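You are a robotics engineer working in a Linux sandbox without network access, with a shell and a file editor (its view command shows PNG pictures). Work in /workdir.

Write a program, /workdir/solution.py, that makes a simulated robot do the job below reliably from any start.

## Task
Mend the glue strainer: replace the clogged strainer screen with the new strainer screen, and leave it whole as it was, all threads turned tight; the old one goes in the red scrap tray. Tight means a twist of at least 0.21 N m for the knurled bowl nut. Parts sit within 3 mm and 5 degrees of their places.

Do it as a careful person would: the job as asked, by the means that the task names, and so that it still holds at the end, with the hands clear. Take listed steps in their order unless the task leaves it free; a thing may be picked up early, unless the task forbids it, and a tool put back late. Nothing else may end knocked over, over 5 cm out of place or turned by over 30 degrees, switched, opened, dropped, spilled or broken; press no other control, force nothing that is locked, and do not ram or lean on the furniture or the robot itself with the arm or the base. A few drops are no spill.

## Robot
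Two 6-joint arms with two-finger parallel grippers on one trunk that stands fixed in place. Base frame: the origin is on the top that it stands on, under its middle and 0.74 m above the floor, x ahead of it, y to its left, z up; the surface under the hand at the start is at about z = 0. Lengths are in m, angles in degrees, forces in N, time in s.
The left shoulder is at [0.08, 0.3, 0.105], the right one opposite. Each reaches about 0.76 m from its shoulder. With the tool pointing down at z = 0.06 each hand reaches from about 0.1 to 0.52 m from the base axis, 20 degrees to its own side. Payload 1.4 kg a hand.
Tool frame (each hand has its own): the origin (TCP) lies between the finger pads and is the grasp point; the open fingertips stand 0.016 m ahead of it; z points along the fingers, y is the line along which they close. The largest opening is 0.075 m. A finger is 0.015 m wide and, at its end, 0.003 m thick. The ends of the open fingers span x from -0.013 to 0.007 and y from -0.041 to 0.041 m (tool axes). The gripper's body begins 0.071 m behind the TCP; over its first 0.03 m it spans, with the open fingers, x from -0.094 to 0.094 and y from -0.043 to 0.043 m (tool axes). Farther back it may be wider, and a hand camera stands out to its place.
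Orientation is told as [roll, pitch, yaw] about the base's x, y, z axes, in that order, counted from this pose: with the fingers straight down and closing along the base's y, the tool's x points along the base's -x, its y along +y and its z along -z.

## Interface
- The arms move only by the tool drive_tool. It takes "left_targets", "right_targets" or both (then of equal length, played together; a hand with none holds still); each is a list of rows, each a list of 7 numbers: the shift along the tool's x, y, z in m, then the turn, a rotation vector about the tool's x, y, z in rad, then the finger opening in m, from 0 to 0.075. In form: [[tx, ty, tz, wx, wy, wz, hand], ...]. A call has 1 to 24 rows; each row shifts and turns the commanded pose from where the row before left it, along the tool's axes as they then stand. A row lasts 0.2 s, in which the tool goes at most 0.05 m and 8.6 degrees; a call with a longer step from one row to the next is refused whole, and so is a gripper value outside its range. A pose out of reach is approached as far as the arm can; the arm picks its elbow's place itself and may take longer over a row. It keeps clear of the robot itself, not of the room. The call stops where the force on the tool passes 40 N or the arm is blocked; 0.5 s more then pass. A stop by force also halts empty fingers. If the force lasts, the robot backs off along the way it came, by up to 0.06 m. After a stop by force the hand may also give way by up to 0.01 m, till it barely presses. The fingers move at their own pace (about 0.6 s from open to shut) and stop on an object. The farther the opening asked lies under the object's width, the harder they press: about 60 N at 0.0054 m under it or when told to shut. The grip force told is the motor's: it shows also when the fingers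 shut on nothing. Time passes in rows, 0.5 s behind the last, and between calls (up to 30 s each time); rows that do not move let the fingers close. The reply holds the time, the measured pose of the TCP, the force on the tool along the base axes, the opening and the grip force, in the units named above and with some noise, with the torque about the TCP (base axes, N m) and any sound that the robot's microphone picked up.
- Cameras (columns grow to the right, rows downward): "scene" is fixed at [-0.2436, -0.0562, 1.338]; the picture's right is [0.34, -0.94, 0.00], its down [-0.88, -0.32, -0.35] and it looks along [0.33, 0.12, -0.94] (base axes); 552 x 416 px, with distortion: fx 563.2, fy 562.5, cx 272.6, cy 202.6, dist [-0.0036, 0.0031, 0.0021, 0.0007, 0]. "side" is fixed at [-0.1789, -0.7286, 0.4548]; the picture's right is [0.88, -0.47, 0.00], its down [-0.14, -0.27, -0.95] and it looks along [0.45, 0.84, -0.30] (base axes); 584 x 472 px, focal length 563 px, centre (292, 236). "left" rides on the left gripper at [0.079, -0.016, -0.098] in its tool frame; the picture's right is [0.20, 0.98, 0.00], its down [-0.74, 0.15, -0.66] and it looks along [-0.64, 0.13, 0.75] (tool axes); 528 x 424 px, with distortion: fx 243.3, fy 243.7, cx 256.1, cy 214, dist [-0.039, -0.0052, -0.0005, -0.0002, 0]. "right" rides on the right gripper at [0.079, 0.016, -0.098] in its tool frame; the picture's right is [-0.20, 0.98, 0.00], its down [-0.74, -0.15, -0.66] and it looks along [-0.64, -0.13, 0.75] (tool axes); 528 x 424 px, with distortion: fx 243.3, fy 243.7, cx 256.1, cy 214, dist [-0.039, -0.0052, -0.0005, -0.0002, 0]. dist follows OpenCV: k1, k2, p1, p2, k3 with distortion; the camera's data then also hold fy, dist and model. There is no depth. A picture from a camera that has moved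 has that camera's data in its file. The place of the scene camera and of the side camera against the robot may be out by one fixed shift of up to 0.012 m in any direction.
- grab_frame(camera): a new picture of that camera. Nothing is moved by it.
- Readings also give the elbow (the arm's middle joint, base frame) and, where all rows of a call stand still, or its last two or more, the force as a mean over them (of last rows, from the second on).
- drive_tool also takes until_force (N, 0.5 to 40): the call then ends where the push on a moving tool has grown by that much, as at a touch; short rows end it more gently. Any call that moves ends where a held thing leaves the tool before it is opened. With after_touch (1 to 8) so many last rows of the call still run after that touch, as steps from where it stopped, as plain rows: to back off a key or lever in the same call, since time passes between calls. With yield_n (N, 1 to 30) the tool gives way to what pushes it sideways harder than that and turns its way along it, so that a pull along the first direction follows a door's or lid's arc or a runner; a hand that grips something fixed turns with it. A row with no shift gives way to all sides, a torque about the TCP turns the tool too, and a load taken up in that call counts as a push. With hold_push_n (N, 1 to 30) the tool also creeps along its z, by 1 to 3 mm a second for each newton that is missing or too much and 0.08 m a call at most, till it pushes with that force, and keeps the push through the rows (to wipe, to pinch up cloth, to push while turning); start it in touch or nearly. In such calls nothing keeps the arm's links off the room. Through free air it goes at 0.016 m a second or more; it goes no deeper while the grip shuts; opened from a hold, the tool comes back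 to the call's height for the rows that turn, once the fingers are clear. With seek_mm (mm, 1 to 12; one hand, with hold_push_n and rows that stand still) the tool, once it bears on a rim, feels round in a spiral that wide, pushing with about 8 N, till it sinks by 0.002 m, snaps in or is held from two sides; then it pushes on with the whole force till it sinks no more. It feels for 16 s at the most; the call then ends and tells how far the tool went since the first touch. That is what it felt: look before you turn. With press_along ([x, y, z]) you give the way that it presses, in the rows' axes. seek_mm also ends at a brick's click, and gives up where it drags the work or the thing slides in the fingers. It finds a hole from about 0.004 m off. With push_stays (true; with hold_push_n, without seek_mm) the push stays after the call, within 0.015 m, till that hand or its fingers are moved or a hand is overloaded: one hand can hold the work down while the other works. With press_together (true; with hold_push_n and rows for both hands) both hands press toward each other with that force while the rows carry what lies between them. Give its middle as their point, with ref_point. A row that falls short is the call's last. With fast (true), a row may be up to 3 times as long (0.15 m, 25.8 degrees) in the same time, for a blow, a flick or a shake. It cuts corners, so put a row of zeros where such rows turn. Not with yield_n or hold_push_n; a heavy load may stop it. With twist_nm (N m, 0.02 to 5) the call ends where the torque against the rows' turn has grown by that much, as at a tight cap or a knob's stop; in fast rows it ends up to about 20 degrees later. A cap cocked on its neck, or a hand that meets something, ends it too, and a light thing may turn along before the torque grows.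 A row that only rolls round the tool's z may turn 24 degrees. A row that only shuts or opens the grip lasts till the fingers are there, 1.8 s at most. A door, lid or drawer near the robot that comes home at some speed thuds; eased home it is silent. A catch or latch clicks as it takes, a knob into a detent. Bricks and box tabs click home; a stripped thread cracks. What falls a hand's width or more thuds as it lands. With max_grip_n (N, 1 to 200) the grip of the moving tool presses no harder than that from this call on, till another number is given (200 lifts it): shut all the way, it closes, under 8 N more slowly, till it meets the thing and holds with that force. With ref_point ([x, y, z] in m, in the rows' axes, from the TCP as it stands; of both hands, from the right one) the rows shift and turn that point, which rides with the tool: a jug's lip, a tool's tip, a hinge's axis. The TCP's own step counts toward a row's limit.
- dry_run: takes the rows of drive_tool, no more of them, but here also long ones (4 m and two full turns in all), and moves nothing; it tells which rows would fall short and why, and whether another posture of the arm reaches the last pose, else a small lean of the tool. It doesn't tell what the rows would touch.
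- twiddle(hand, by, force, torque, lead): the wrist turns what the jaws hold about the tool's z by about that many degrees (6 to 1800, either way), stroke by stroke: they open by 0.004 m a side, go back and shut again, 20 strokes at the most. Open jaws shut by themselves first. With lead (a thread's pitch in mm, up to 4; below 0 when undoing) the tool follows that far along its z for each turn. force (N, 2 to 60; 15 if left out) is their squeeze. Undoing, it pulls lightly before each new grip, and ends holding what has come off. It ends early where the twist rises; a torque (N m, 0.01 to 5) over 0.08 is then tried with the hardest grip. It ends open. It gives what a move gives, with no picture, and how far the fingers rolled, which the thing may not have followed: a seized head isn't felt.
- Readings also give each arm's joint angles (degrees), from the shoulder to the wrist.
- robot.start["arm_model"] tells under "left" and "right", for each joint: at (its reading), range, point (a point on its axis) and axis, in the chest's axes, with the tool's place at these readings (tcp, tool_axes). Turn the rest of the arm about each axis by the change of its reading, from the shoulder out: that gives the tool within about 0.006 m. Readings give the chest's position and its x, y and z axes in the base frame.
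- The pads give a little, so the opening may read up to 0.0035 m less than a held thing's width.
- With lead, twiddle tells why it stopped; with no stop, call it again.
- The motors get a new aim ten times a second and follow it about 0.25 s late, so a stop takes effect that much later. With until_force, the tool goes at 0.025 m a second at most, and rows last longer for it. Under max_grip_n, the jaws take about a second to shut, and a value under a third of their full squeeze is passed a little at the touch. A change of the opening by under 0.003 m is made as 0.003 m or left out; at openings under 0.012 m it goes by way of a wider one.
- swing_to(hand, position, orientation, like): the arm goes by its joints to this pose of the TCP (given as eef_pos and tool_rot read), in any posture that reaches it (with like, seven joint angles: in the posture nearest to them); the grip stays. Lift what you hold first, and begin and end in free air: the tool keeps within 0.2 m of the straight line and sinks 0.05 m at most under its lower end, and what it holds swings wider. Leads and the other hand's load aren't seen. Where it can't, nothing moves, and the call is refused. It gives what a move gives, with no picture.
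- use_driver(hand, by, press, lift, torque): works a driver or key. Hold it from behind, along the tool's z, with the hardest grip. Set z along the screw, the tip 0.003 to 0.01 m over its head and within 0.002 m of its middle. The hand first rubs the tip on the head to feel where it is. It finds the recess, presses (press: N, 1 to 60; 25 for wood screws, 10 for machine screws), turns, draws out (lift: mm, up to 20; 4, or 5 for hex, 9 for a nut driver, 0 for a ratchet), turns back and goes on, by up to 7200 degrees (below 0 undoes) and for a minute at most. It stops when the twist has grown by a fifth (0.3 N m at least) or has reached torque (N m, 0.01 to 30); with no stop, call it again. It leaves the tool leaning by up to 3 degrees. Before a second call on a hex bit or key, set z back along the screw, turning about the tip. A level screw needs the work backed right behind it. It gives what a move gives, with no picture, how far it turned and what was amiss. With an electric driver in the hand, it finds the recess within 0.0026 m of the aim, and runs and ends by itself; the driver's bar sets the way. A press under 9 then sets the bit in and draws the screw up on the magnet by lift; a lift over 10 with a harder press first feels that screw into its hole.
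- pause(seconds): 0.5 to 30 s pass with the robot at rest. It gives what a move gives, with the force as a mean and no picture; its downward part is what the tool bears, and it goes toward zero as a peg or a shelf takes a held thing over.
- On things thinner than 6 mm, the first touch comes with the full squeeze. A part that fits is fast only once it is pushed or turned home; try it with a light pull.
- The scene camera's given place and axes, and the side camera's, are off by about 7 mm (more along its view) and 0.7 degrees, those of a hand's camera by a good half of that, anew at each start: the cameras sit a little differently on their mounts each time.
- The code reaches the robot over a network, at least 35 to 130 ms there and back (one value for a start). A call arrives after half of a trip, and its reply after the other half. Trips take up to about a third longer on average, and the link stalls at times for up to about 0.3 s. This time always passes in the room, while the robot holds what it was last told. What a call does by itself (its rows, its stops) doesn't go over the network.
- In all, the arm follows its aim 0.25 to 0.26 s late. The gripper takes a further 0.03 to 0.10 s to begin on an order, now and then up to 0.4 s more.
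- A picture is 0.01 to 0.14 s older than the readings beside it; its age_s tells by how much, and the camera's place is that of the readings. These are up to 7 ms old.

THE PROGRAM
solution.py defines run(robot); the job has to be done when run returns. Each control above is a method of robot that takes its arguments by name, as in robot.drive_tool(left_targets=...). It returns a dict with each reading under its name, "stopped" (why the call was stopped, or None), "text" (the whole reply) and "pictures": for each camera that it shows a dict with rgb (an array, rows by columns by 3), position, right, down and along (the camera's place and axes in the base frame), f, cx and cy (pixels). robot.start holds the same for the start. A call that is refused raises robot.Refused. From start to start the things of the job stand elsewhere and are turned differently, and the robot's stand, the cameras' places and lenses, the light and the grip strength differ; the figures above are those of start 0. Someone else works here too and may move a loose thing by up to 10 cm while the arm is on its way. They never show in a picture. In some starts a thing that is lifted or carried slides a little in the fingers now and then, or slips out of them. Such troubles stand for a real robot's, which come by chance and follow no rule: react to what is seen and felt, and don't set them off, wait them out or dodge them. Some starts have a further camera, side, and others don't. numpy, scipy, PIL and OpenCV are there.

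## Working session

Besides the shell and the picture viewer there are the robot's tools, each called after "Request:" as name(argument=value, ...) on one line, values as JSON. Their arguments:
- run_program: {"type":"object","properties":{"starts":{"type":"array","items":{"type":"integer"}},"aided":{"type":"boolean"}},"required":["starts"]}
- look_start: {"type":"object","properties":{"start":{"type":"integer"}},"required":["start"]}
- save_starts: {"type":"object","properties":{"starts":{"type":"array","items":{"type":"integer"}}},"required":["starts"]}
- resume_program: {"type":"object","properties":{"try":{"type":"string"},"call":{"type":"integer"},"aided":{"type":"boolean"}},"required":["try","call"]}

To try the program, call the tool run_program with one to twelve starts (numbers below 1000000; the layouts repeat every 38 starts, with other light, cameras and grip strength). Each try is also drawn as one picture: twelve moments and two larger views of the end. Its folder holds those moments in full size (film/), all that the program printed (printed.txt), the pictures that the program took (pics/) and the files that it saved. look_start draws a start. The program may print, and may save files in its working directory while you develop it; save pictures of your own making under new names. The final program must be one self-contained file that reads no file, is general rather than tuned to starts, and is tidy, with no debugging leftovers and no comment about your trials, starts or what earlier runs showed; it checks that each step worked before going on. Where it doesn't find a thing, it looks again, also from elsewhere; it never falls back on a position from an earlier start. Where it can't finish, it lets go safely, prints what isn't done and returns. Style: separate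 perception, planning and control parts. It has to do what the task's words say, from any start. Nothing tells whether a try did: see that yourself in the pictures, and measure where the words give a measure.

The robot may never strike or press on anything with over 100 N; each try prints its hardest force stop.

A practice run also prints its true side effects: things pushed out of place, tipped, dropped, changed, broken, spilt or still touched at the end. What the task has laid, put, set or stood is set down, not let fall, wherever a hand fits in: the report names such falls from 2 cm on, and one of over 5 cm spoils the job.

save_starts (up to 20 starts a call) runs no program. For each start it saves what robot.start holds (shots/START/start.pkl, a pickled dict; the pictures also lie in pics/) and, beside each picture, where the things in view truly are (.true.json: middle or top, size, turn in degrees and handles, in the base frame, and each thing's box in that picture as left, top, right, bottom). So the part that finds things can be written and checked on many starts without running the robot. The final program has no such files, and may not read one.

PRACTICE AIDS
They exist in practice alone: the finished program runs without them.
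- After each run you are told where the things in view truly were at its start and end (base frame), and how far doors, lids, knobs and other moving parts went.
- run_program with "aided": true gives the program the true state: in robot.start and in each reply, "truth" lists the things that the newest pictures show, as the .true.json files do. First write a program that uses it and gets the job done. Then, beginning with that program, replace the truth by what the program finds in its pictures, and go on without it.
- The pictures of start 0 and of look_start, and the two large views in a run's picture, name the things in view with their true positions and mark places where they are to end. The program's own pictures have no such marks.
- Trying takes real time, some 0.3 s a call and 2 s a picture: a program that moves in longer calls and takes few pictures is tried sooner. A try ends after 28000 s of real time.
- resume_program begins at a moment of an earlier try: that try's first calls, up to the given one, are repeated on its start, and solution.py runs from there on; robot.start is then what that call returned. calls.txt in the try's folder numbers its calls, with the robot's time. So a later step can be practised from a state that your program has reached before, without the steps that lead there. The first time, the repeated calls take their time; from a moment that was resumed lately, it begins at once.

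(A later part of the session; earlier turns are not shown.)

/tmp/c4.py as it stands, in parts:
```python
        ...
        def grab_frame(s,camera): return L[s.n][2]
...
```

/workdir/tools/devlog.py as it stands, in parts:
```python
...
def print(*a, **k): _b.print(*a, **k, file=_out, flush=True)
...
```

Request:
run_program(starts=[115,116,117,118,119,120,121,123,124,125,126,127], aided=false)

```text
start 115: the program ran to its end; ended at 723 s after 399 calls; force stops 0; side effects: none; picture: runs/029_start115/film.png
truly, at the start (base frame, m): new strainer screen middle [0.226, 0.272, 0.031], turned -30.0 degrees; blue screen retainer middle [0.17, 0.15, 0.11], turned -90.0 degrees; clear strainer bowl middle [0.17, 0.15, 0.083], turned -90.0 degrees; red sealing collar middle [0.17, 0.15, 0.128], turned -90.0 degrees; knurled bowl nut middle [0.17, 0.15, 0.142], turned -90.0 degrees; clogged strainer screen middle [0.17, 0.15, 0.073], turned -90.0 degrees; red scrap tray inside top [0.2, -0.16, 0.004], turned -90.0 degrees; leaflet middle [0.437, 0.137, 0.133], turned -84.0 degrees; red scrap tray middle [0.2, -0.16, 0.015], turned -90.0 degrees
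truly, at the end (base frame, m): new strainer screen middle [0.169, 0.15, 0.073], turned -87.0 degrees; blue screen retainer middle [0.17, 0.15, 0.11], turned -92.0 degrees; clear strainer bowl middle [0.17, 0.149, 0.083], turned -131.0 degrees; red sealing collar middle [0.169, 0.15, 0.129], turned -89.0 degrees; knurled bowl nut middle [0.17, 0.15, 0.142], turned -8.0 degrees; clogged strainer screen middle [0.199, -0.161, 0.035], turned -109.0 degrees; red scrap tray inside top [0.2, -0.16, 0.004], turned -90.0 degrees; red scrap tray middle [0.2, -0.16, 0.015], turned -90.0 degrees
Done: the strainer has its new screen and is tight; the old screen is in the tray.

start 116: the program ran to its end; ended at 693 s after 371 calls; force stops 0; side effects: none; picture: runs/029_start116/film.png
truly, at the start (base frame, m): new strainer screen middle [0.007, 0.088, 0.031], turned -155.0 degrees; blue screen retainer middle [0.17, 0.15, 0.11], turned -90.0 degrees; clear strainer bowl middle [0.17, 0.15, 0.083], turned -90.0 degrees; red sealing collar middle [0.17, 0.15, 0.128], turned -90.0 degrees; knurled bowl nut middle [0.17, 0.15, 0.142], turned -90.0 degrees; clogged strainer screen middle [0.17, 0.15, 0.073], turned -90.0 degrees; red scrap tray inside top [0.2, -0.16, 0.004], turned -90.0 degrees; leaflet middle [0.454, 0.24, 0.133], turned -86.0 degrees; red scrap tray middle [0.2, -0.16, 0.015], turned -90.0 degrees
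truly, at the end (base frame, m): new strainer screen middle [0.17, 0.149, 0.073], turned -126.0 degrees; blue screen retainer middle [0.17, 0.15, 0.11], turned -111.0 degrees; clear strainer bowl middle [0.17, 0.149, 0.083], turned -127.0 degrees; red sealing collar middle [0.17, 0.15, 0.129], turned -91.0 degrees; knurled bowl nut middle [0.17, 0.15, 0.142], turned 62.0 degrees; clogged strainer screen middle [0.201, -0.162, 0.035], turned -109.0 degrees; red scrap tray inside top [0.2, -0.16, 0.004], turned -90.0 degrees; leaflet middle [0.454, 0.24, 0.133], turned -86.0 degrees; red scrap tray middle [0.2, -0.16, 0.015], turned -90.0 degrees
Done: the strainer has its new screen and is tight; the old screen is in the tray.

start 117: the program ran to its end; ended at 887 s after 484 calls; force stops 0; side effects: none; picture: runs/029_start117/film.png
truly, at the start (base frame, m): new strainer screen middle [-0.002, -0.11, 0.031], turned -89.0 degrees; blue screen retainer middle [0.12, 0.1, 0.11], turned -90.0 degrees; clear strainer bowl middle [0.12, 0.1, 0.083], turned -90.0 degrees; red sealing collar middle [0.12, 0.1, 0.128], turned -90.0 degrees; knurled bowl nut middle [0.12, 0.1, 0.142], turned -90.0 degrees; clogged strainer screen middle [0.12, 0.1, 0.073], turned -90.0 degrees; red scrap tray inside top [0.126, -0.075, 0.004], turned -94.0 degrees; leaflet middle [0.469, 0.133, 0.133], turned -67.0 degrees; red scrap tray middle [0.126, -0.075, 0.015], turned -94.0 degrees; ink cartridge middle [0.72, -0.05, 0.098], turned -90.0 degrees; ink cartridge middle [0.72, 0.0, 0.098], turned -90.0 degrees
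truly, at the end (base frame, m): new strainer screen middle [0.119, 0.1, 0.073], turned 166.0 degrees; blue screen retainer middle [0.121, 0.1, 0.11], turned -91.0 degrees; clear strainer bowl middle [0.12, 0.1, 0.083], turned 126.0 degrees; red sealing collar middle [0.12, 0.1, 0.129], turned -89.0 degrees; knurled bowl nut middle [0.12, 0.1, 0.142], turned -74.0 degrees; clogged strainer screen middle [0.128, -0.078, 0.035], turned -100.0 degrees; red scrap tray inside top [0.126, -0.075, 0.004], turned -94.0 degrees
Done: the strainer has its new screen and is tight; the old screen is in the tray.

start 118: the program ran to its end; ended at 1394 s after 536 calls; force stops 0; side effects: strainer bowl on the floor; picture: runs/029_start118/film.png
truly, at the start (base frame, m): new strainer screen middle [0.111, -0.007, 0.031], turned -109.0 degrees; blue screen retainer middle [0.17, 0.15, 0.11], turned -90.0 degrees; clear strainer bowl middle [0.17, 0.15, 0.083], turned -90.0 degrees; red sealing collar middle [0.17, 0.15, 0.128], turned -90.0 degrees; knurled bowl nut middle [0.17, 0.15, 0.142], turned -90.0 degrees; clogged strainer screen middle [0.17, 0.15, 0.073], turned -90.0 degrees; red scrap tray inside top [0.2, -0.16, 0.004], turned -90.0 degrees; leaflet middle [0.448, 0.229, 0.133], turned -92.0 degrees; red scrap tray middle [0.2, -0.16, 0.015], turned -90.0 degrees
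truly, at the end (base frame, m): new strainer screen middle [0.17, 0.15, 0.073], turned -36.0 degrees; blue screen retainer middle [0.17, 0.15, 0.11], turned -88.0 degrees; red sealing collar middle [0.3, 0.452, 0.005], turned 6.0 degrees; knurled bowl nut middle [0.23, 0.002, 0.009], turned -45.0 degrees; clogged strainer screen middle [0.199, -0.161, 0.035], turned -121.0 degrees; red scrap tray inside top [0.2, -0.16, 0.004], turned -90.0 degrees; leaflet middle [0.448, 0.229, 0.133], turned -92.0 degrees; red scrap tray middle [0.2, -0.16, 0.015], turned -90.0 degrees
Stopped: the bowl is nowhere to be seen. Not done: the bowl is not in its place; the collar is not in its place; the nut is not in its place; the nut has not been tightened

start 119: the program ran to its end; ended at 1059 s after 541 calls; force stops 0; side effects: none; picture: runs/029_start119/film.png
truly, at the start (base frame, m): new strainer screen middle [0.086, 0.079, 0.031], turned 58.0 degrees; blue screen retainer middle [0.17, 0.1, 0.11], turned -90.0 degrees; clear strainer bowl middle [0.17, 0.1, 0.083], turned -90.0 degrees; red sealing collar middle [0.17, 0.1, 0.128], turned -90.0 degrees; knurled bowl nut middle [0.17, 0.1, 0.142], turned -90.0 degrees; clogged strainer screen middle [0.17, 0.1, 0.073], turned -90.0 degrees; red scrap tray inside top [0.167, -0.095, 0.004], turned 148.0 degrees; leaflet middle [0.442, 0.181, 0.133], turned -69.0 degrees; red scrap tray middle [0.167, -0.095, 0.015], turned 148.0 degrees; ink cartridge middle [0.77, -0.05, 0.098], turned -90.0 degrees
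truly, at the end (base frame, m): new strainer screen middle [0.17, 0.1, 0.073], turned 49.0 degrees; blue screen retainer middle [0.17, 0.099, 0.11], turned 0.0 degrees; clear strainer bowl middle [0.17, 0.1, 0.083], turned -130.0 degrees; red sealing collar middle [0.17, 0.1, 0.129], turned -98.0 degrees; knurled bowl nut middle [0.17, 0.1, 0.142], turned 57.0 degrees; clogged strainer screen middle [0.166, -0.096, 0.035], turned -134.0 degrees; red scrap tray inside top [0.167, -0.095, 0.004], turned 148.0 degrees; leaflet middle [0.442, 0.181, 0.133], turned -69.0 degrees
Done: the strainer has its new screen and is tight; the old screen is in the tray.

start 120: the program ran to its end; ended at 713 s after 360 calls; force stops 0; side effects: none; picture: runs/029_start120/film.png
truly, at the start (base frame, m): new strainer screen middle [0.145, -0.178, 0.031], turned -113.0 degrees; blue screen retainer middle [0.17, -0.05, 0.11], turned -90.0 degrees; clear strainer bowl middle [0.17, -0.05, 0.083], turned -90.0 degrees; red sealing collar middle [0.17, -0.05, 0.128], turned -90.0 degrees; knurled bowl nut middle [0.17, -0.05, 0.142], turned -90.0 degrees; clogged strainer screen middle [0.17, -0.05, 0.073], turned -90.0 degrees; red scrap tray inside top [0.2, -0.36, 0.004], turned -90.0 degrees; red scrap tray middle [0.2, -0.36, 0.015], turned -90.0 degrees; leaflet middle [0.38, 0.024, 0.133], turned -69.0 degrees; ink cartridge middle [0.77, -0.2, 0.098], turned -90.0 degrees; ink cartridge middle [0.77, -0.15, 0.098], turned -90.0 degrees
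truly, at the end (base frame, m): new strainer screen middle [0.17, -0.05, 0.073], turned -58.0 degrees; blue screen retainer middle [0.17, -0.05, 0.11], turned -99.0 degrees; clear strainer bowl middle [0.17, -0.05, 0.083], turned -90.0 degrees; red sealing collar middle [0.17, -0.05, 0.129], turned -99.0 degrees; knurled bowl nut middle [0.17, -0.05, 0.142], turned 7.0 degrees; clogged strainer screen middle [0.2, -0.362, 0.035], turned 146.0 degrees; red scrap tray middle [0.2, -0.36, 0.015], turned -90.0 degrees
Done: the strainer has its new screen and is tight; the old screen is in the tray.

start 121: the program ran to its end; ended at 724 s after 392 calls; force stops 0; side effects: none; picture: runs/029_start121/film.png
truly, at the start (base frame, m): new strainer screen middle [0.234, 0.027, 0.031], turned -125.0 degrees; blue screen retainer middle [0.17, 0.15, 0.11], turned -90.0 degrees; clear strainer bowl middle [0.17, 0.15, 0.083], turned -90.0 degrees; red sealing collar middle [0.17, 0.15, 0.128], turned -90.0 degrees; knurled bowl nut middle [0.17, 0.15, 0.142], turned -90.0 degrees; clogged strainer screen middle [0.17, 0.15, 0.073], turned -90.0 degrees; red scrap tray inside top [0.2, -0.16, 0.004], turned -90.0 degrees; leaflet middle [0.434, 0.258, 0.133], turned -82.0 degrees; red scrap tray middle [0.2, -0.16, 0.015], turned -90.0 degrees
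truly, at the end (base frame, m): new strainer screen middle [0.17, 0.149, 0.073], turned -114.0 degrees; blue screen retainer middle [0.17, 0.151, 0.11], turned -84.0 degrees; clear strainer bowl middle [0.17, 0.15, 0.083], turned -126.0 degrees; red sealing collar middle [0.17, 0.151, 0.129], turned -89.0 degrees; knurled bowl nut middle [0.17, 0.15, 0.142], turned -13.0 degrees; clogged strainer screen middle [0.201, -0.163, 0.035], turned -109.0 degrees; red scrap tray inside top [0.2, -0.16, 0.004], turned -90.0 degrees; leaflet middle [0.434, 0.258, 0.133], turned -82.0 degrees; red scrap tray middle [0.2, -0.16, 0.015], turned -90.0 degrees
Done: the strainer has its new screen and is tight; the old screen is in the tray.

start 123: the program ran to its end; ended at 928 s after 469 calls; force stops 0; side effects: none; picture: runs/029_start123/film.png
truly, at the start (base frame, m): new strainer screen middle [0.071, 0.127, 0.031], turned -94.0 degrees; blue screen retainer middle [0.17, 0.15, 0.11], turned -90.0 degrees; clear strainer bowl middle [0.17, 0.15, 0.083], turned -90.0 degrees; red sealing collar middle [0.17, 0.15, 0.128], turned -90.0 degrees; knurled bowl nut middle [0.17, 0.15, 0.142], turned -90.0 degrees; clogged strainer screen middle [0.17, 0.15, 0.073], turned -90.0 degrees; red scrap tray inside top [0.162, -0.049, 0.004], turned -163.0 degrees; leaflet middle [0.365, 0.278, 0.133], turned -91.0 degrees; red scrap tray middle [0.162, -0.049, 0.015], turned -163.0 degrees
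truly, at the end (base frame, m): new strainer screen middle [0.17, 0.15, 0.073], turned -80.0 degrees; blue screen retainer middle [0.17, 0.151, 0.11], turned -90.0 degrees; clear strainer bowl middle [0.17, 0.15, 0.083], turned 153.0 degrees; red sealing collar middle [0.17, 0.15, 0.128], turned -85.0 degrees; knurled bowl nut middle [0.17, 0.15, 0.142], turned 48.0 degrees; clogged strainer screen middle [0.163, -0.054, 0.035], turned -139.0 degrees; red scrap tray inside top [0.162, -0.049, 0.004], turned -163.0 degrees; leaflet middle [0.366, 0.277, 0.133], turned -91.0 degrees
Done: the strainer has its new screen and is tight; the old screen is in the tray.

start 124: the program ran to its end; ended at 768 s after 406 calls; force stops 0; side effects: none; picture: runs/029_start124/film.png
truly, at the start (base frame, m): new strainer screen middle [0.261, 0.133, 0.031], turned 5.0 degrees; blue screen retainer middle [0.17, 0.15, 0.11], turned -90.0 degrees; clear strainer bowl middle [0.17, 0.15, 0.083], turned -90.0 degrees; red sealing collar middle [0.17, 0.15, 0.128], turned -90.0 degrees; knurled bowl nut middle [0.17, 0.15, 0.142], turned -90.0 degrees; clogged strainer screen middle [0.17, 0.15, 0.073], turned -90.0 degrees; red scrap tray inside top [0.175, -0.033, 0.004], turned 73.0 degrees; leaflet middle [0.499, 0.162, 0.133], turned -89.0 degrees; red scrap tray middle [0.175, -0.033, 0.015], turned 73.0 degrees; ink cartridge middle [0.77, 0.05, 0.098], turned -90.0 degrees
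truly, at the end (base frame, m): new strainer screen middle [0.17, 0.15, 0.073], turned -40.0 degrees; blue screen retainer middle [0.17, 0.151, 0.11], turned -90.0 degrees; clear strainer bowl middle [0.17, 0.15, 0.083], turned -130.0 degrees; red sealing collar middle [0.17, 0.151, 0.129], turned -89.0 degrees; knurled bowl nut middle [0.17, 0.15, 0.142], turned 72.0 degrees; clogged strainer screen middle [0.178, -0.036, 0.035], turned -117.0 degrees; red scrap tray inside top [0.175, -0.033, 0.004], turned 73.0 degrees
Done: the strainer has its new screen and is tight; the old screen is in the tray.

start 125: the program ran to its end; ended at 748 s after 404 calls; force stops 0; side effects: none; picture: runs/029_start125/film.png
truly, at the start (base frame, m): new strainer screen middle [0.203, 0.054, 0.031], turned 163.0 degrees; blue screen retainer middle [0.17, 0.15, 0.11], turned -90.0 degrees; clear strainer bowl middle [0.17, 0.15, 0.083], turned -90.0 degrees; red sealing collar middle [0.17, 0.15, 0.128], turned -90.0 degrees; knurled bowl nut middle [0.17, 0.15, 0.142], turned -90.0 degrees; clogged strainer screen middle [0.17, 0.15, 0.073], turned -90.0 degrees; red scrap tray inside top [0.2, -0.16, 0.004], turned -90.0 degrees; leaflet middle [0.41, 0.151, 0.133], turned -105.0 degrees; red scrap tray middle [0.2, -0.16, 0.015], turned -90.0 degrees
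truly, at the end (base frame, m): new strainer screen middle [0.17, 0.15, 0.073], turned -180.0 degrees; blue screen retainer middle [0.171, 0.15, 0.11], turned -91.0 degrees; clear strainer bowl middle [0.17, 0.149, 0.083], turned -132.0 degrees; red sealing collar middle [0.171, 0.15, 0.129], turned -92.0 degrees; knurled bowl nut middle [0.17, 0.15, 0.142], turned -40.0 degrees; clogged strainer screen middle [0.196, -0.161, 0.035], turned -100.0 degrees; red scrap tray inside top [0.2, -0.16, 0.004], turned -90.0 degrees; red scrap tray middle [0.2, -0.16, 0.015], turned -90.0 degrees; leaflet middle [0.41, 0.151, 0.133], turned -105.0 degrees
Done: the strainer has its new screen and is tight; the old screen is in the tray.

start 126: the program ran to its end; ended at 699 s after 396 calls; force stops 0; side effects: none; picture: runs/029_start126/film.png
truly, at the start (base frame, m): new strainer screen middle [0.107, 0.167, 0.031], turned -104.0 degrees; blue screen retainer middle [0.17, 0.05, 0.11], turned -90.0 degrees; clear strainer bowl middle [0.17, 0.05, 0.083], turned -90.0 degrees; red sealing collar middle [0.17, 0.05, 0.128], turned -90.0 degrees; knurled bowl nut middle [0.17, 0.05, 0.142], turned -90.0 degrees; clogged strainer screen middle [0.17, 0.05, 0.073], turned -90.0 degrees; red scrap tray inside top [0.2, -0.091, 0.004], turned -6.0 degrees; leaflet middle [0.456, -0.008, 0.133], turned -98.0 degrees; red scrap tray middle [0.2, -0.091, 0.015], turned -6.0 degrees; ink cartridge middle [0.77, -0.1, 0.098], turned -90.0 degrees; ink cartridge middle [0.77, -0.05, 0.098], turned -90.0 degrees
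truly, at the end (base frame, m): new strainer screen middle [0.169, 0.05, 0.073], turned -140.0 degrees; blue screen retainer middle [0.169, 0.05, 0.11], turned -91.0 degrees; clear strainer bowl middle [0.17, 0.05, 0.083], turned -89.0 degrees; red sealing collar middle [0.17, 0.05, 0.129], turned -110.0 degrees; knurled bowl nut middle [0.17, 0.05, 0.142], turned -1.0 degrees; clogged strainer screen middle [0.202, -0.096, 0.035], turned -84.0 degrees; red scrap tray inside top [0.2, -0.091, 0.004], turned -6.0 degrees
Done: the strainer has its new screen and is tight; the old screen is in the tray.

start 127: the program ran to its end; ended at 780 s after 441 calls; force stops 0; side effects: none; picture: runs/029_start127/film.png
truly, at the start (base frame, m): new strainer screen middle [0.235, 0.062, 0.031], turned -63.0 degrees; blue screen retainer middle [0.17, 0.15, 0.11], turned -90.0 degrees; clear strainer bowl middle [0.17, 0.15, 0.083], turned -90.0 degrees; red sealing collar middle [0.17, 0.15, 0.128], turned -90.0 degrees; knurled bowl nut middle [0.17, 0.15, 0.142], turned -90.0 degrees; clogged strainer screen middle [0.17, 0.15, 0.073], turned -90.0 degrees; red scrap tray inside top [0.2, -0.16, 0.004], turned -90.0 degrees; leaflet middle [0.473, 0.199, 0.133], turned -99.0 degrees; red scrap tray middle [0.2, -0.16, 0.015], turned -90.0 degrees
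truly, at the end (base frame, m): new strainer screen middle [0.17, 0.149, 0.073], turned -25.0 degrees; blue screen retainer middle [0.17, 0.149, 0.11], turned -141.0 degrees; clear strainer bowl middle [0.17, 0.151, 0.083], turned -128.0 degrees; red sealing collar middle [0.17, 0.149, 0.129], turned -111.0 degrees; knurled bowl nut middle [0.17, 0.15, 0.142], turned -62.0 degrees; clogged strainer screen middle [0.202, -0.165, 0.035], turned -91.0 degrees; red scrap tray inside top [0.2, -0.16, 0.004], turned -90.0 degrees; red scrap tray middle [0.2, -0.16, 0.015], turned -90.0 degrees; leaflet middle [0.473, 0.199, 0.133], turned -99.0 degrees
Done: the strainer has its new screen and is tight; the old screen is in the tray.
```

View /workdir/runs/029_start118/film.png

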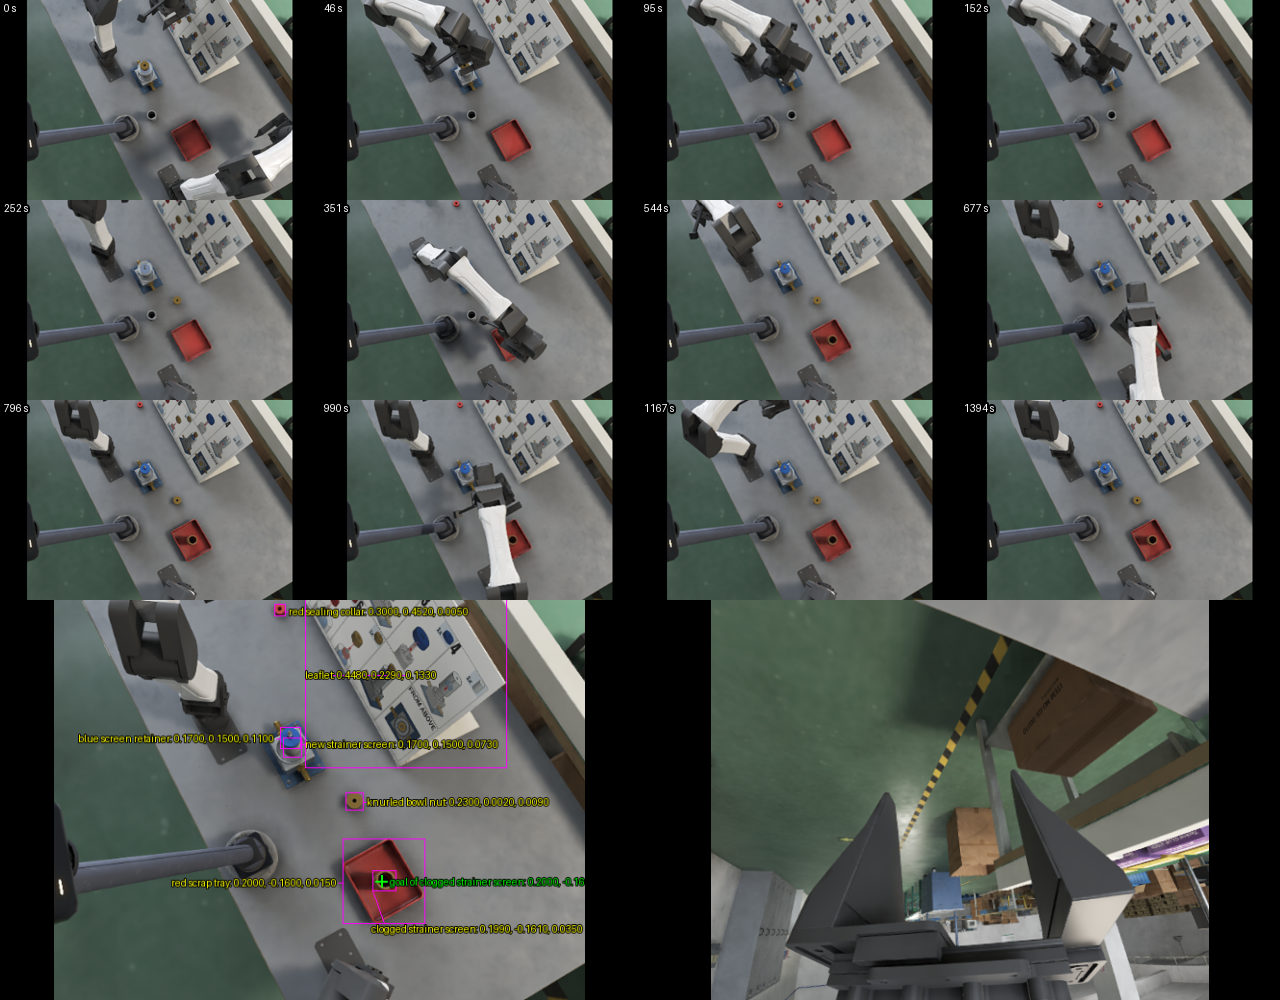

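```bash
cd /workdir && cp solution.py old/final_b.py && ls runs/029_start118 && ls runs/029_start118/pics | wc -l && cut -c1-170 runs/029_start118/calls.txt | sed -n 1,5p; cat /tmp/m2.py; ls runs/029_start118/pics | grep png | tr '\n' ' '
```

```text
calls.txt
film
film.png
pics
printed.txt
solution.py
414
1 5.0 s drive_tool
2 8.6 s drive_tool
3 8.7 s grab_frame
4 8.8 s grab_frame
5 17.0 s drive_tool
import sys; sys.path.insert(0,'/workdir/tools')
from common import *
ims=[]
for a in sys.argv[1:]:
    r,*ns=a.split(':'); L=calls(r)
    for n in map(int,ns):
        e=L[n]; cam=e[1]['camera']; ims.append(lab(e[2]['pictures'][cam]['rgb'],r[-3:]+' %d'%n))
save('m.png',mont(ims,2,528,424))
000_left.png 000_right.png 000_scene.png 000_side.png 004_scene.png 005_side.png 011_left.png 013_left.png 015_left.png 017_left.png 018_left.png 021_left.png 023_left.png 026_left.png 028_left.png 031_left.png 032_scene.png 035_left.png 038_left.png 121_left.png 124_left.png 129_left.png 130_scene.png 133_left.png 135_left.png 139_left.png 142_left.png 147_left.png 148_scene.png 151_left.png 153_left.png 160_left.png 162_left.png 168_left.png 169_scene.png 172_left.png 174_left.png 179_left.png 182_left.png 187_left.png 188_scene.png 191_left.png 193_left.png 197_left.png 200_left.png 205_left.png 206_scene.png 209_left.png 211_left.png 216_left.png 218_left.png 222_left.png 224_left.png 229_left.png 232_scene.png 235_left.png 237_left.png 242_left.png 245_left.png 248_left.png 253_left.png 256_scene.png 259_left.png 261_left.png 270_left.png 272_left.png 275_scene.png 276_side.png 280_left.png 283_left.png 285_left.png 288_left.png 290_left.png 292_left.png 294_left.png 296_left.png 299_left.png 301_left.png 303_left.png 306_left.png 309_left.png 311_left.png 313_left.png 315_left.png 317_left.png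 320_left.png 322_left.png 324_left.png 330_right.png 332_right.png 334_right.png 337_right.png 338_right.png 340_right.png 342_right.png 344_right.png 346_right.png 348_right.png 350_right.png 352_right.png 354_right.png 357_right.png 359_right.png 361_right.png 363_right.png 365_right.png 367_right.png 370_right.png 372_right.png 374_right.png 376_right.png 378_right.png 380_right.png 382_right.png 385_right.png 387_right.png 389_right.png 391_right.png 393_right.png 396_left.png 398_left.png 402_scene.png 403_side.png 406_left.png 409_left.png 413_right.png 415_right.png 417_right.png 419_right.png 421_right.png 423_right.png 425_right.png 427_right.png 430_right.png 432_right.png 434_right.png 436_right.png 438_right.png 440_right.png 442_right.png 445_right.png 447_right.png 449_right.png 451_right.png 453_right.png 455_right.png 457_right.png 459_right.png 461_right.png 464_right.png 466_right.png 468_right.png 472_left.png 474_left.png 476_left.png 478_left.png 480_left.png 483_left.png 485_left.png 487_left.png 489_left.png 491_left.png 493_left.png 495_left.png 497_left.png 499_left.png 503_scene.png 504_side.png 507_left.png 510_left.png 512_left.png 514_left.png 516_left.png 519_left.png 521_left.png 523_left.png 525_left.png 527_left.png 529_left.png 532_left.png 534_left.png 536_left.png 539_left.png 541_left.png 543_left.png 545_left.png 549_right.png 551_right.png 553_right.png 555_right.png 557_right.png 560_right.png 562_right.png 564_right.png 566_right.png 568_right.png 570_right.png 572_right.png 574_right.png 576_right.png 578_right.png 580_right.png 583_right.png 585_right.png 587_right.png 589_right.png 591_right.png 
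```

```bash
cd /workdir && cat > /tmp/m3.py <<'E'
import sys,glob,cv2,numpy as np,json
d=sys.argv[1]; ims=[]
for n in sys.argv[2:]:
    f=glob.glob(f'/workdir/runs/{d}/pics/{int(n):03d}_*.png')[0]
    im=cv2.resize(cv2.imread(f),(440,353)); cv2.putText(im,n,(5,20),0,0.7,(0,255,255),2); ims.append(im)
while len(ims)%3: ims.append(0*ims[0])
cv2.imwrite('/workdir/view/m.png',np.vstack([np.hstack(ims[i:i+3]) for i in range(0,len(ims),3)]))
E
python /tmp/m3.py 029_start118 160 162 168 237 242 256 259 261 270 272 275 276; sed -n 250,278p runs/029_start118/calls.txt; cat runs/029_start118/pics/261_left.json
```

```text
250 509.8 s grab_frame
251 516.7 s drive_tool
252 516.8 s grab_frame
253 522.5 s drive_tool
254 522.6 s grab_frame
255 529.1 s drive_tool
256 529.2 s grab_frame
257 535.4 s drive_tool
258 535.5 s grab_frame
259 544.1 s drive_tool
260 544.2 s grab_frame
261 551.2 s drive_tool
262 551.3 s grab_frame
263 558.1 s drive_tool
264 558.2 s grab_frame
265 569.5 s drive_tool
266 570.4 s drive_tool
267 570.5 s grab_frame
268 576.1 s drive_tool
269 576.2 s grab_frame
270 582.3 s drive_tool
271 582.4 s grab_frame
272 588.4 s drive_tool
273 588.6 s grab_frame
274 595.2 s drive_tool
275 595.3 s grab_frame
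276 601.1 s drive_tool
277 601.2 s grab_frame
278 607.0 s drive_tool
{"position": [0.179, 0.4197, 0.1694], "right": [-0.9961, 0.0615, -0.0625], "down": [-0.0382, 0.3379, 0.9405], "along": [0.0789, 0.9391, -0.3343], "f": 243.3, "cx": 256.1, "cy": 214.0, "fy": 243.7, "dist": [-0.039, -0.0052, -0.0005, -0.0002, 0], "model": "radial", "age_s": 0.097}
```

View /workdir/view/m.png

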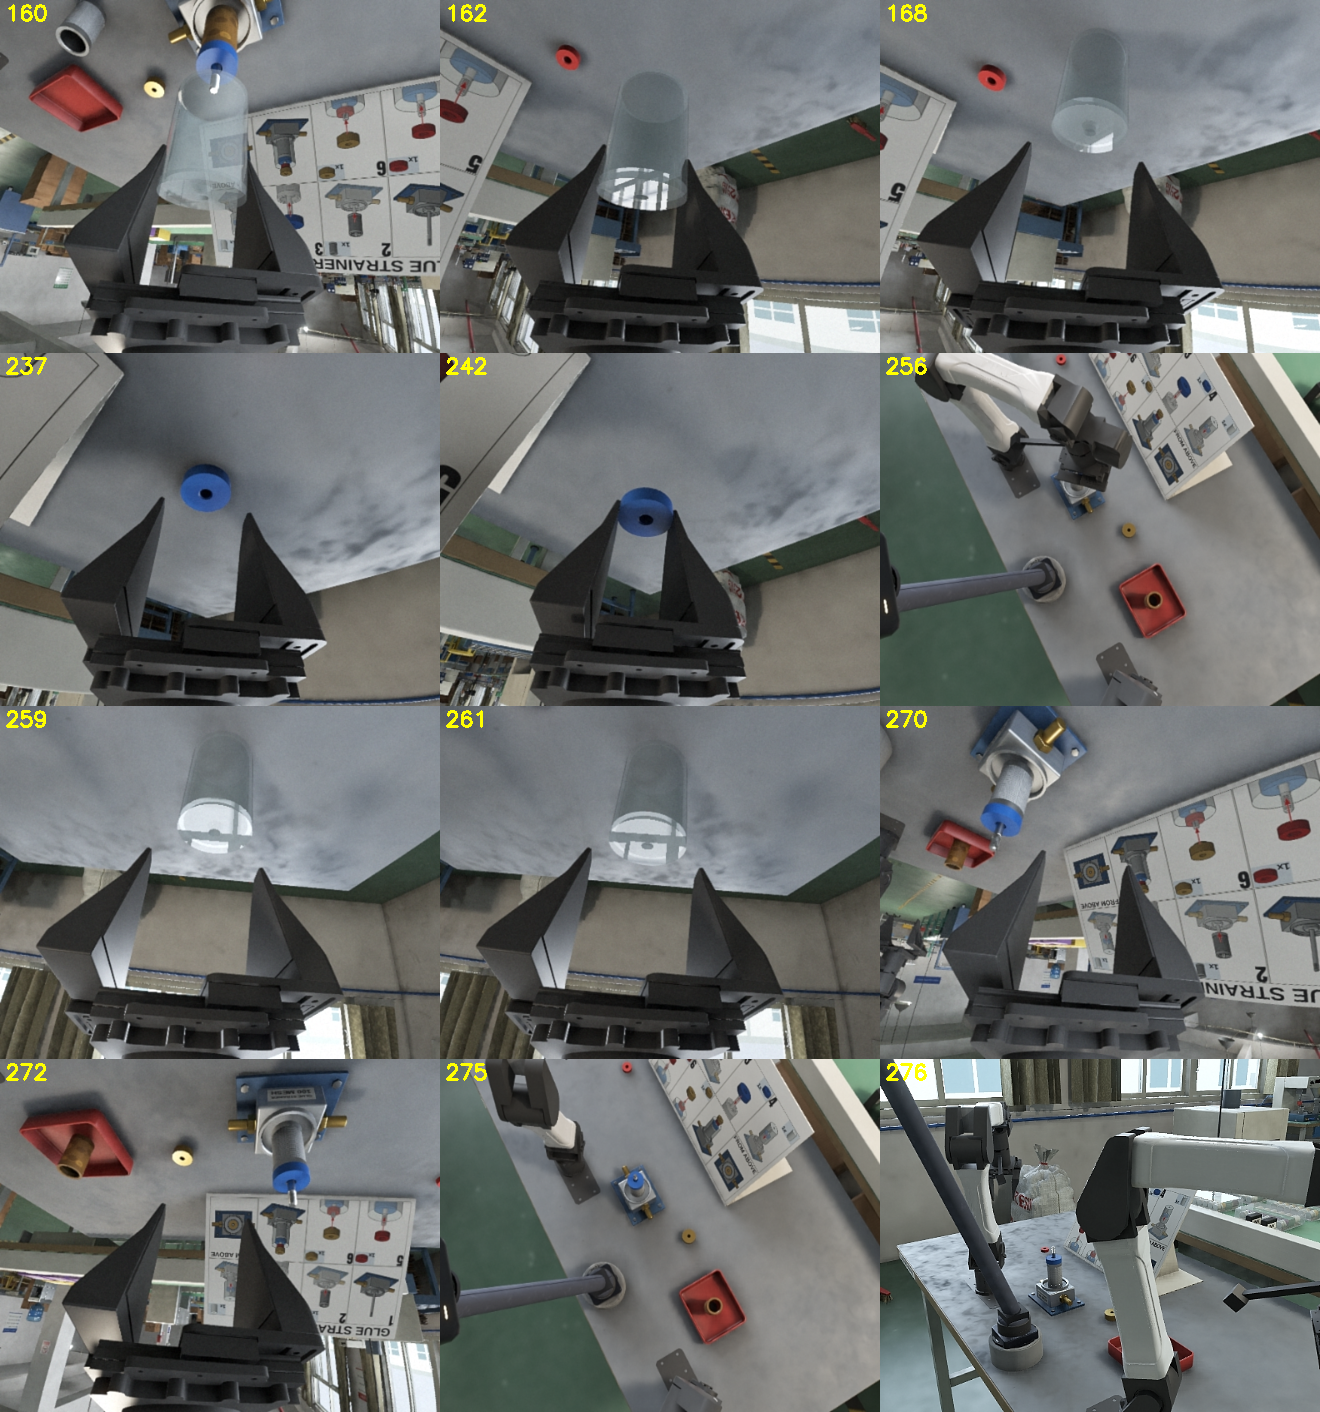

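```bash
cd /workdir && sed -n 212,252p runs/029_start118/calls.txt; cat runs/029_start118/printed.txt | head; ls runs/029_start118/film; cat tools/devlog.py tools/devhook.py
```

```text
212 410.5 s drive_tool
213 410.6 s grab_frame
214 411.8 s drive_tool
215 412.8 s drive_tool
216 414.4 s drive_tool
217 416.8 s drive_tool
218 416.9 s grab_frame
219 418.1 s drive_tool
220 419.9 s drive_tool
221 420.0 s grab_frame
222 421.9 s drive_tool
223 427.4 s drive_tool
224 427.6 s grab_frame
225 429.0 s drive_tool
226 429.1 s grab_frame
227 431.6 s drive_tool
228 432.6 s drive_tool
229 434.4 s drive_tool
230 436.4 s drive_tool
231 437.4 s drive_tool
232 438.4 s drive_tool
233 443.8 s drive_tool
234 443.8 s grab_frame
235 447.9 s drive_tool
236 448.0 s grab_frame
237 453.7 s drive_tool
238 454.5 s drive_tool
239 454.6 s grab_frame
240 465.0 s grab_frame
241 481.2 s drive_tool
242 485.0 s drive_tool
243 485.1 s grab_frame
244 494.9 s drive_tool
245 496.5 s drive_tool
246 496.6 s grab_frame
247 503.2 s drive_tool
248 503.3 s grab_frame
249 509.7 s drive_tool
250 509.8 s grab_frame
251 516.7 s drive_tool
252 516.8 s grab_frame
Stopped: the bowl is nowhere to be seen. Not done: the bowl is not in its place; the collar is not in its place; the nut is not in its place; the nut has not been tightened
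00_0s.png
01_46s.png
02_95s.png
03_152s.png
04_252s.png
05_351s.png
06_544s.png
07_677s.png
08_796s.png
09_990s.png
10_1167s.png
11_1394s.png


import builtins as _b, pickle as _pk
_out = open('out.txt', 'w')
def print(*a, **k): _b.print(*a, **k, file=_out, flush=True)
class _Rec:
    """Logs every call; can replay the first calls of an earlier log."""
    def __init__(s, robot, replay=None):
        s._r = robot; s.Refused = robot.Refused; s.start = robot.start; s._f = open('calls.pkl', 'wb'); s._replay = []
        if replay:
            L = []
            with open(replay[0], 'rb') as f:
                try:
                    while True: L.append(_pk.load(f))
                except EOFError: pass
            s.start = L[0][2]; s._replay = L[1:replay[1] + 1]
        s.n = 0; s.t = 0; s.truth = {}; s._note(('start', {}, s.start))
    def _note(s, e):
        _pk.dump(e, s._f); s._f.flush()
        if isinstance(e[2], dict):
            s.t = e[2].get('t', s.t)
            for t in e[2].get('truth', []): s.truth[t['name']] = t
    def __getattr__(s, name):
        def call(**kw):
            s.n += 1
            if s._replay:
                e = s._replay.pop(0); assert e[0] == name, ('replay diverged', s.n, e[0], name); r = e[2]
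            else:
                try: r = getattr(s._r, name)(**kw)
                except s.Refused as x: r = str(x)
            s._note((name, kw, r))
            if isinstance(r, str): raise s.Refused(r)
            return r
        return call


import time as _time
np.set_printoptions(precision=1, suppress=True, linewidth=220)
_R = [None]; _HOOK = [None]; _T0 = _time.process_time()
_NAMES = {'nut': 'knurled bowl nut', 'collar': 'red sealing collar', 'bowl': 'clear strainer bowl', 'retainer': 'blue screen retainer',
          'clogged screen': 'clogged strainer screen', 'new screen': 'new strainer screen', 'scrap tray': 'red scrap tray'}
def _true(name):
    t = _R[0].truth.get(_NAMES.get(name))
    return '%s y%.0f t%.0f' % (np.array(t['centre']) * 1e3, t['yaw'], t['tilt']) if t else None
def LOG(tag, **k):
    if _HOOK[0]: _HOOK[0](tag, k)
    r = _R[0]; out = []
    if tag == 'sight':
        b = k['best']
        if b.frame is None: return
        out = [k['thing'], 'tilt %.0f yaw %.0f' % (getattr(b.thing, 'tilt', 0) / DEG, yaw_of(b.frame) / DEG), 'n', k['n'], 'at', place_of(b.frame) * 1e3, 'col %.2f sight %.2f match %.2f merit %.2f' % (b.colour, b.in_sight, b.matched, b.merit())]
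    elif tag == 'held':
        b = k['best']; out = [b.thing.name, 'step', step_between(k['before'], b.frame) / np.repeat([MM, DEG], 3), 'col %.2f match %.2f' % (b.colour, b.matched)]
    elif tag == 'strainer':
        f = k['fit']; tip = lambda F: carry(F, np.array([[0, 0, .14]]))[0]
        out = ['sight %.2f match %.2f' % (f.in_sight, f.matched), 'tip', (tip(f.frame) - tip(k['expected'])) * 1e3]
    elif tag == 'DROP':
        out = [k['part'].name, 'tool', place_of(k['arm'].tool()) * 1e3]
        for wait in (0, 1.0, 3.0):
            if wait: r.pause(seconds=wait)
            r.truth.pop(_NAMES[k['part'].name], None)
            for cam in [c for c in ('scene', 'side') if c in r.start['pictures']]: r.grab_frame(camera=cam)
            out += ['|', _true(k['part'].name)]
    elif tag == 'travel': out = [k['arm'].side, len(k['route']), k['route'][-1] / DEG, k['margin']]
    else:
        for n, v in k.items():
            if n == 'arm':
                out += ['tool', place_of(v.tool()) * 1e3, 'lag', step_between(v.aim, v.chain.forward(v.read))[[0, 1, 2, 5]] / [MM, MM, MM, DEG], 'F', v.value('force'), 'M', np.round(v.value('torque'), 2).tolist(), 'op', v.opening()]
                if v.load is not None:
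                    F = v.load_frame(); out += ['| load', carry(F, np.array([[0, 0, v.load.top() / 2]]))[0] * 1e3, 'tilt', F[:2, 2] / DEG, 'true', _true(v.load.name)]
            elif n not in ('view', 'job'): out += [n, np.round(v, 4) if isinstance(v, float) else v]
    print('%3d %5.1f %3.0f %s' % (r.n, r.t, _time.process_time() - _T0, tag), *out)
_run = run
def run(robot):
    _R[0] = _Rec(robot, globals().get('REPLAY'))
    try: _run(_R[0])
    except Exception:
        import traceback; print(traceback.format_exc()); _b.print('CRASH', traceback.format_exc()[-300:])
    _b.print(*[l[:90] for l in open('out.txt').read().splitlines() if l.startswith(('Done', 'Stopped'))], '| troubles', open('out.txt').read().count('TROUBLE'))
```

```bash
cd /workdir && python - <<'E'
import glob,os
pics=sorted(glob.glob('runs/029_start118/pics/*.png'))
pics=[os.path.basename(p) for p in pics if not os.path.basename(p).startswith('000')]
calls=[l.split() for l in open('runs/029_start118/calls.txt')]
g=[c for c in calls if c[3]=='grab_frame']
print(len(pics),len(g))
for p,c in zip(pics,g):
    if 200<int(c[0])<250: print(p,c)
E
```

```text
203 203
235_left.png ['201', '392.7', 's', 'grab_frame']
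237_left.png ['203', '395.1', 's', 'grab_frame']
242_left.png ['208', '402.4', 's', 'grab_frame']
245_left.png ['210', '408.1', 's', 'grab_frame']
248_left.png ['213', '410.6', 's', 'grab_frame']
253_left.png ['218', '416.9', 's', 'grab_frame']
256_scene.png ['221', '420.0', 's', 'grab_frame']
259_left.png ['224', '427.6', 's', 'grab_frame']
261_left.png ['226', '429.1', 's', 'grab_frame']
270_left.png ['234', '443.8', 's', 'grab_frame']
272_left.png ['236', '448.0', 's', 'grab_frame']
275_scene.png ['239', '454.6', 's', 'grab_frame']
276_side.png ['240', '465.0', 's', 'grab_frame']
280_left.png ['243', '485.1', 's', 'grab_frame']
283_left.png ['246', '496.6', 's', 'grab_frame']
285_left.png ['248', '503.3', 's', 'grab_frame']
```

```bash
cd /workdir && cat > solution.py <<'E'
def run(robot):
    print(robot.start["text"][:900])
    for i in range(5):
        for cam in ("left", "side"):
            r = robot.grab_frame(camera=cam)
            for t in r.get("truth", []):
                if "strainer bowl" in t["name"]: print(cam, r["t"], t["centre"], t["tilt"], t["yaw"])
        robot.pause(seconds=0.5)
E
```

```text
(no output)
```

Request:
resume_program(try="029_start118", call=230, aided=true)

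```text
start 118: the program crashed; ended at 437 s after 1 calls; force stops 0; side effects: strainer bowl on the floor; picture: runs/030_start118/film.png
truly, at the start (base frame, m): new strainer screen middle [0.111, -0.007, 0.031], turned -109.0 degrees; blue screen retainer middle [0.17, 0.15, 0.11], turned -90.0 degrees; clear strainer bowl middle [0.17, 0.15, 0.083], turned -90.0 degrees; red sealing collar middle [0.17, 0.15, 0.128], turned -90.0 degrees; knurled bowl nut middle [0.17, 0.15, 0.142], turned -90.0 degrees; clogged strainer screen middle [0.17, 0.15, 0.073], turned -90.0 degrees; red scrap tray inside top [0.2, -0.16, 0.004], turned -90.0 degrees; leaflet middle [0.448, 0.229, 0.133], turned -92.0 degrees; red scrap tray middle [0.2, -0.16, 0.015], turned -90.0 degrees
truly, at the end (base frame, m): new strainer screen middle [0.17, 0.15, 0.073], turned -36.0 degrees; blue screen retainer middle [0.17, 0.15, 0.11], turned -88.0 degrees; clear strainer bowl middle [0.276, 0.483, 0.033], turned -102.0 degrees; red sealing collar middle [0.3, 0.452, 0.005], turned 6.0 degrees; knurled bowl nut middle [0.23, 0.002, 0.009], turned -45.0 degrees; clogged strainer screen middle [0.199, -0.161, 0.035], turned -121.0 degrees; red scrap tray inside top [0.2, -0.16, 0.004], turned -90.0 degrees; red scrap tray middle [0.2, -0.16, 0.015], turned -90.0 degrees; leaflet middle [0.448, 0.229, 0.133], turned -92.0 degrees
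t: 436.4
left_eef_pos: [0.1894, 0.5374, 0.1651]
left_tool_rot: [2.6, -30.0, 75.1]
left_force: [0.5, 0.3, -0.4]
left_torque: [0.02, -0.04, 0.01]
left_opening: 0.0409
left_gripper_force: 0.0
left_joint angles: [-56.9, -16.5, 0.0, 111.6, 56.9, 101.5, 16.0]
left_elbow: [0.0302, 0.2539, 0.358]
right_eef_pos: [0.1803, -0.5074, 0.1798]
right_tool_rot: [0.2, -19.8, -60.2]
right_force: [1.2, -0.3, -1.0]
right_torque: [-0.04, 0.02, 0.0]
right_opening: 0.075
right_gripper_force: 0.1
right_joint angles: [-60.0, -14.3, 0.0, 104.3, 70.2, 89.9, 0.2]
right_elbow: [0.037, -0.2611, 0.3611]
left joints allow a turn about the tool's z of: [140.0, -100.0]
chest position: [0.0, -0.0, 0.105]
chest axes: [[1.0, 0.0, 0.0], [0.0, 1.0, 0.0], [0.0, 0.0, 1.0]]
stopped in row 8 (left hand): the held thing left the tool; the commanded pose is now the measured one
Traceback (most recent call last):
  File "solution.py", line 7, in run
    if "strainer bowl" in t["name"]: print(cam, r["t"], t["centre"], t["tilt"], t["yaw"])
                                                ~^^^^^
KeyError: 't'
```

Request:
resume_program(try="029_start118", call=229, aided=true)

```text
start 118: the program crashed; ended at 434 s after 1 calls; force stops 0; side effects: strainer bowl is still touched; picture: runs/031_start118/film.png
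truly, at the start (base frame, m): new strainer screen middle [0.111, -0.007, 0.031], turned -109.0 degrees; blue screen retainer middle [0.17, 0.15, 0.11], turned -90.0 degrees; clear strainer bowl middle [0.17, 0.15, 0.083], turned -90.0 degrees; red sealing collar middle [0.17, 0.15, 0.128], turned -90.0 degrees; knurled bowl nut middle [0.17, 0.15, 0.142], turned -90.0 degrees; clogged strainer screen middle [0.17, 0.15, 0.073], turned -90.0 degrees; red scrap tray inside top [0.2, -0.16, 0.004], turned -90.0 degrees; leaflet middle [0.448, 0.229, 0.133], turned -92.0 degrees; red scrap tray middle [0.2, -0.16, 0.015], turned -90.0 degrees
truly, at the end (base frame, m): new strainer screen middle [0.17, 0.15, 0.073], turned -36.0 degrees; blue screen retainer middle [0.17, 0.15, 0.11], turned -88.0 degrees; clear strainer bowl middle [0.199, 0.53, 0.041], turned -25.0 degrees; red sealing collar middle [0.289, 0.464, 0.005], turned 4.0 degrees; knurled bowl nut middle [0.23, 0.002, 0.009], turned -45.0 degrees; clogged strainer screen middle [0.199, -0.161, 0.035], turned -121.0 degrees; red scrap tray inside top [0.2, -0.16, 0.004], turned -90.0 degrees; red scrap tray middle [0.2, -0.16, 0.015], turned -90.0 degrees; leaflet middle [0.448, 0.229, 0.133], turned -92.0 degrees
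t: 434.4
left_eef_pos: [0.1892, 0.539, 0.0806]
left_tool_rot: [2.6, -29.9, 74.9]
left_force: [0.2, 0.5, 0.9]
left_mean force: [0.22, 0.19, 0.52]
left_torque: [-0.05, 0.03, -0.01]
left_opening: 0.0554
left_gripper_force: 22.1
left_joint angles: [-57.2, -15.7, 0.0, 130.3, 37.5, 101.3, 15.7]
left_elbow: [0.0319, 0.2571, 0.359]
right_eef_pos: [0.1804, -0.5074, 0.1799]
right_tool_rot: [0.2, -19.8, -60.2]
right_force: [-1.0, 0.6, 0.0]
right_mean force: [0.14, 0.02, -0.09]
right_torque: [0.02, -0.01, 0.0]
right_opening: 0.075
right_gripper_force: 0.1
right_joint angles: [-60.0, -14.3, 0.0, 104.3, 70.2, 89.9, 0.2]
right_elbow: [0.037, -0.2612, 0.361]
left joints allow a turn about the tool's z of: [140.0, -110.0]
chest position: [0.0, -0.0, 0.105]
chest axes: [[1.0, 0.0, 0.0], [0.0, 1.0, 0.0], [0.0, 0.0, 1.0]]
Traceback (most recent call last):
  File "solution.py", line 7, in run
    if "strainer bowl" in t["name"]: print(cam, r["t"], t["centre"], t["tilt"], t["yaw"])
                                                ~^^^^^
KeyError: 't'
```

```bash
cd /workdir && cp old/final_b.py solution.py && ls runs/031_start118/pics runs/030_start118/pics && python - <<'E'
import cv2,glob,numpy as np
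a=[cv2.imread(sorted(glob.glob(f'runs/{r}_start118/pics/*left.png'))[-1]) for r in ('031','030')]
cv2.imwrite('view/m.png',np.hstack(a))
E
grep -n "Part(" solution.py; grep -n "^BENCH" solution.py
```

```text
runs/030_start118/pics:
271_left.json
271_left.png

runs/031_start118/pics:
270_left.json
270_left.png
284:        return Part(name, *np.array(sizes) * MM, tint, squeeze, pitch * DEG, one_way)
315:BENCH = np.array([(-0.23, 0.42), (-0.62, 0.62)])    # how far the top reaches from the strainer, in x and y
```

View /workdir/view/m.png

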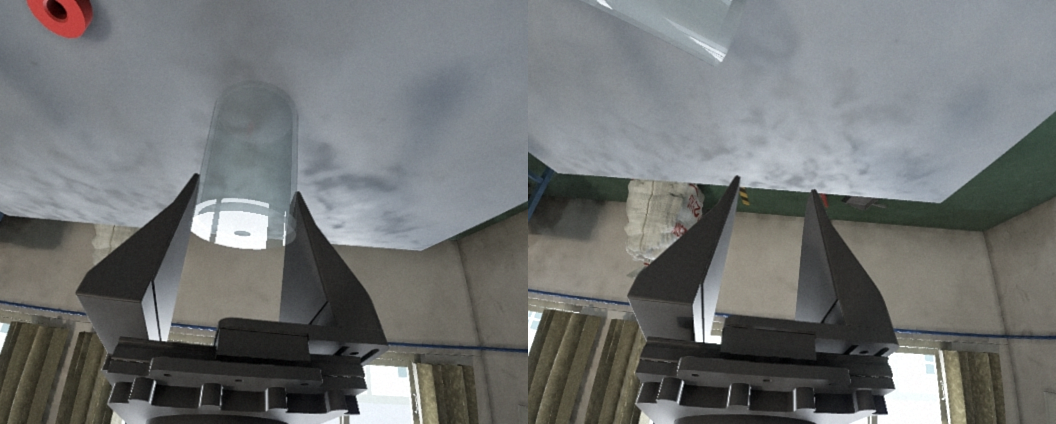

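Request:
look_start(start=122)

```text
t: 0.0
left_eef_pos: [0.397, 0.2983, 0.1323]
left_tool_rot: [-0.5, 1.4, 0.2]
left_force: [0.2, 0.8, -0.1]
left_torque: [-0.02, -0.02, -0.01]
left_opening: 0.0751
left_gripper_force: 0.1
left_joint angles: [0.0, 26.1, 0.0, 70.9, 84.3, 89.5, 0.2]
left_elbow: [0.196, 0.3, 0.3418]
right_eef_pos: [0.3997, -0.2961, 0.1166]
right_tool_rot: [0.4, 0.7, 0.0]
right_force: [0.1, -0.7, -0.9]
right_torque: [0.02, 0.01, 0.02]
right_opening: 0.0751
right_gripper_force: 0.0
right_joint angles: [0.4, 25.7, 0.0, 75.0, 80.0, 89.6, 0.4]
right_elbow: [0.195, -0.2992, 0.3431]
chest position: [-0.0, -0.0, 0.1052]
chest axes: [[1.0, 0.0, 0.0], [0.0, 1.0, 0.0], [0.0, 0.0, 1.0]]
pictures: runs/032_start122/pics/000_scene.png, runs/032_start122/pics/000_right.png, runs/032_start122/pics/000_left.png, runs/032_start122/pics/000_side.png
```

View /workdir/runs/032_start122/pics/000_scene.png

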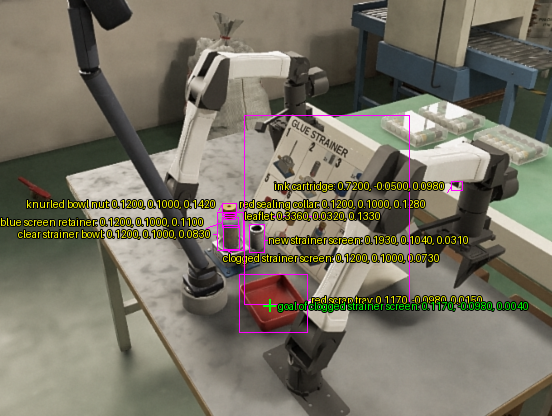

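```bash
cd /workdir; ls -d runs/*_start8 runs/*_start46 runs/*_start84 shots/8 shots/46 2>&1; cmp solution.py old/final_b.py && echo same
```

```text
ls: cannot access 'runs/*_start8': No such file or directory
ls: cannot access 'runs/*_start46': No such file or directory
ls: cannot access 'runs/*_start84': No such file or directory
ls: cannot access 'shots/8': No such file or directory
ls: cannot access 'shots/46': No such file or directory
same
```

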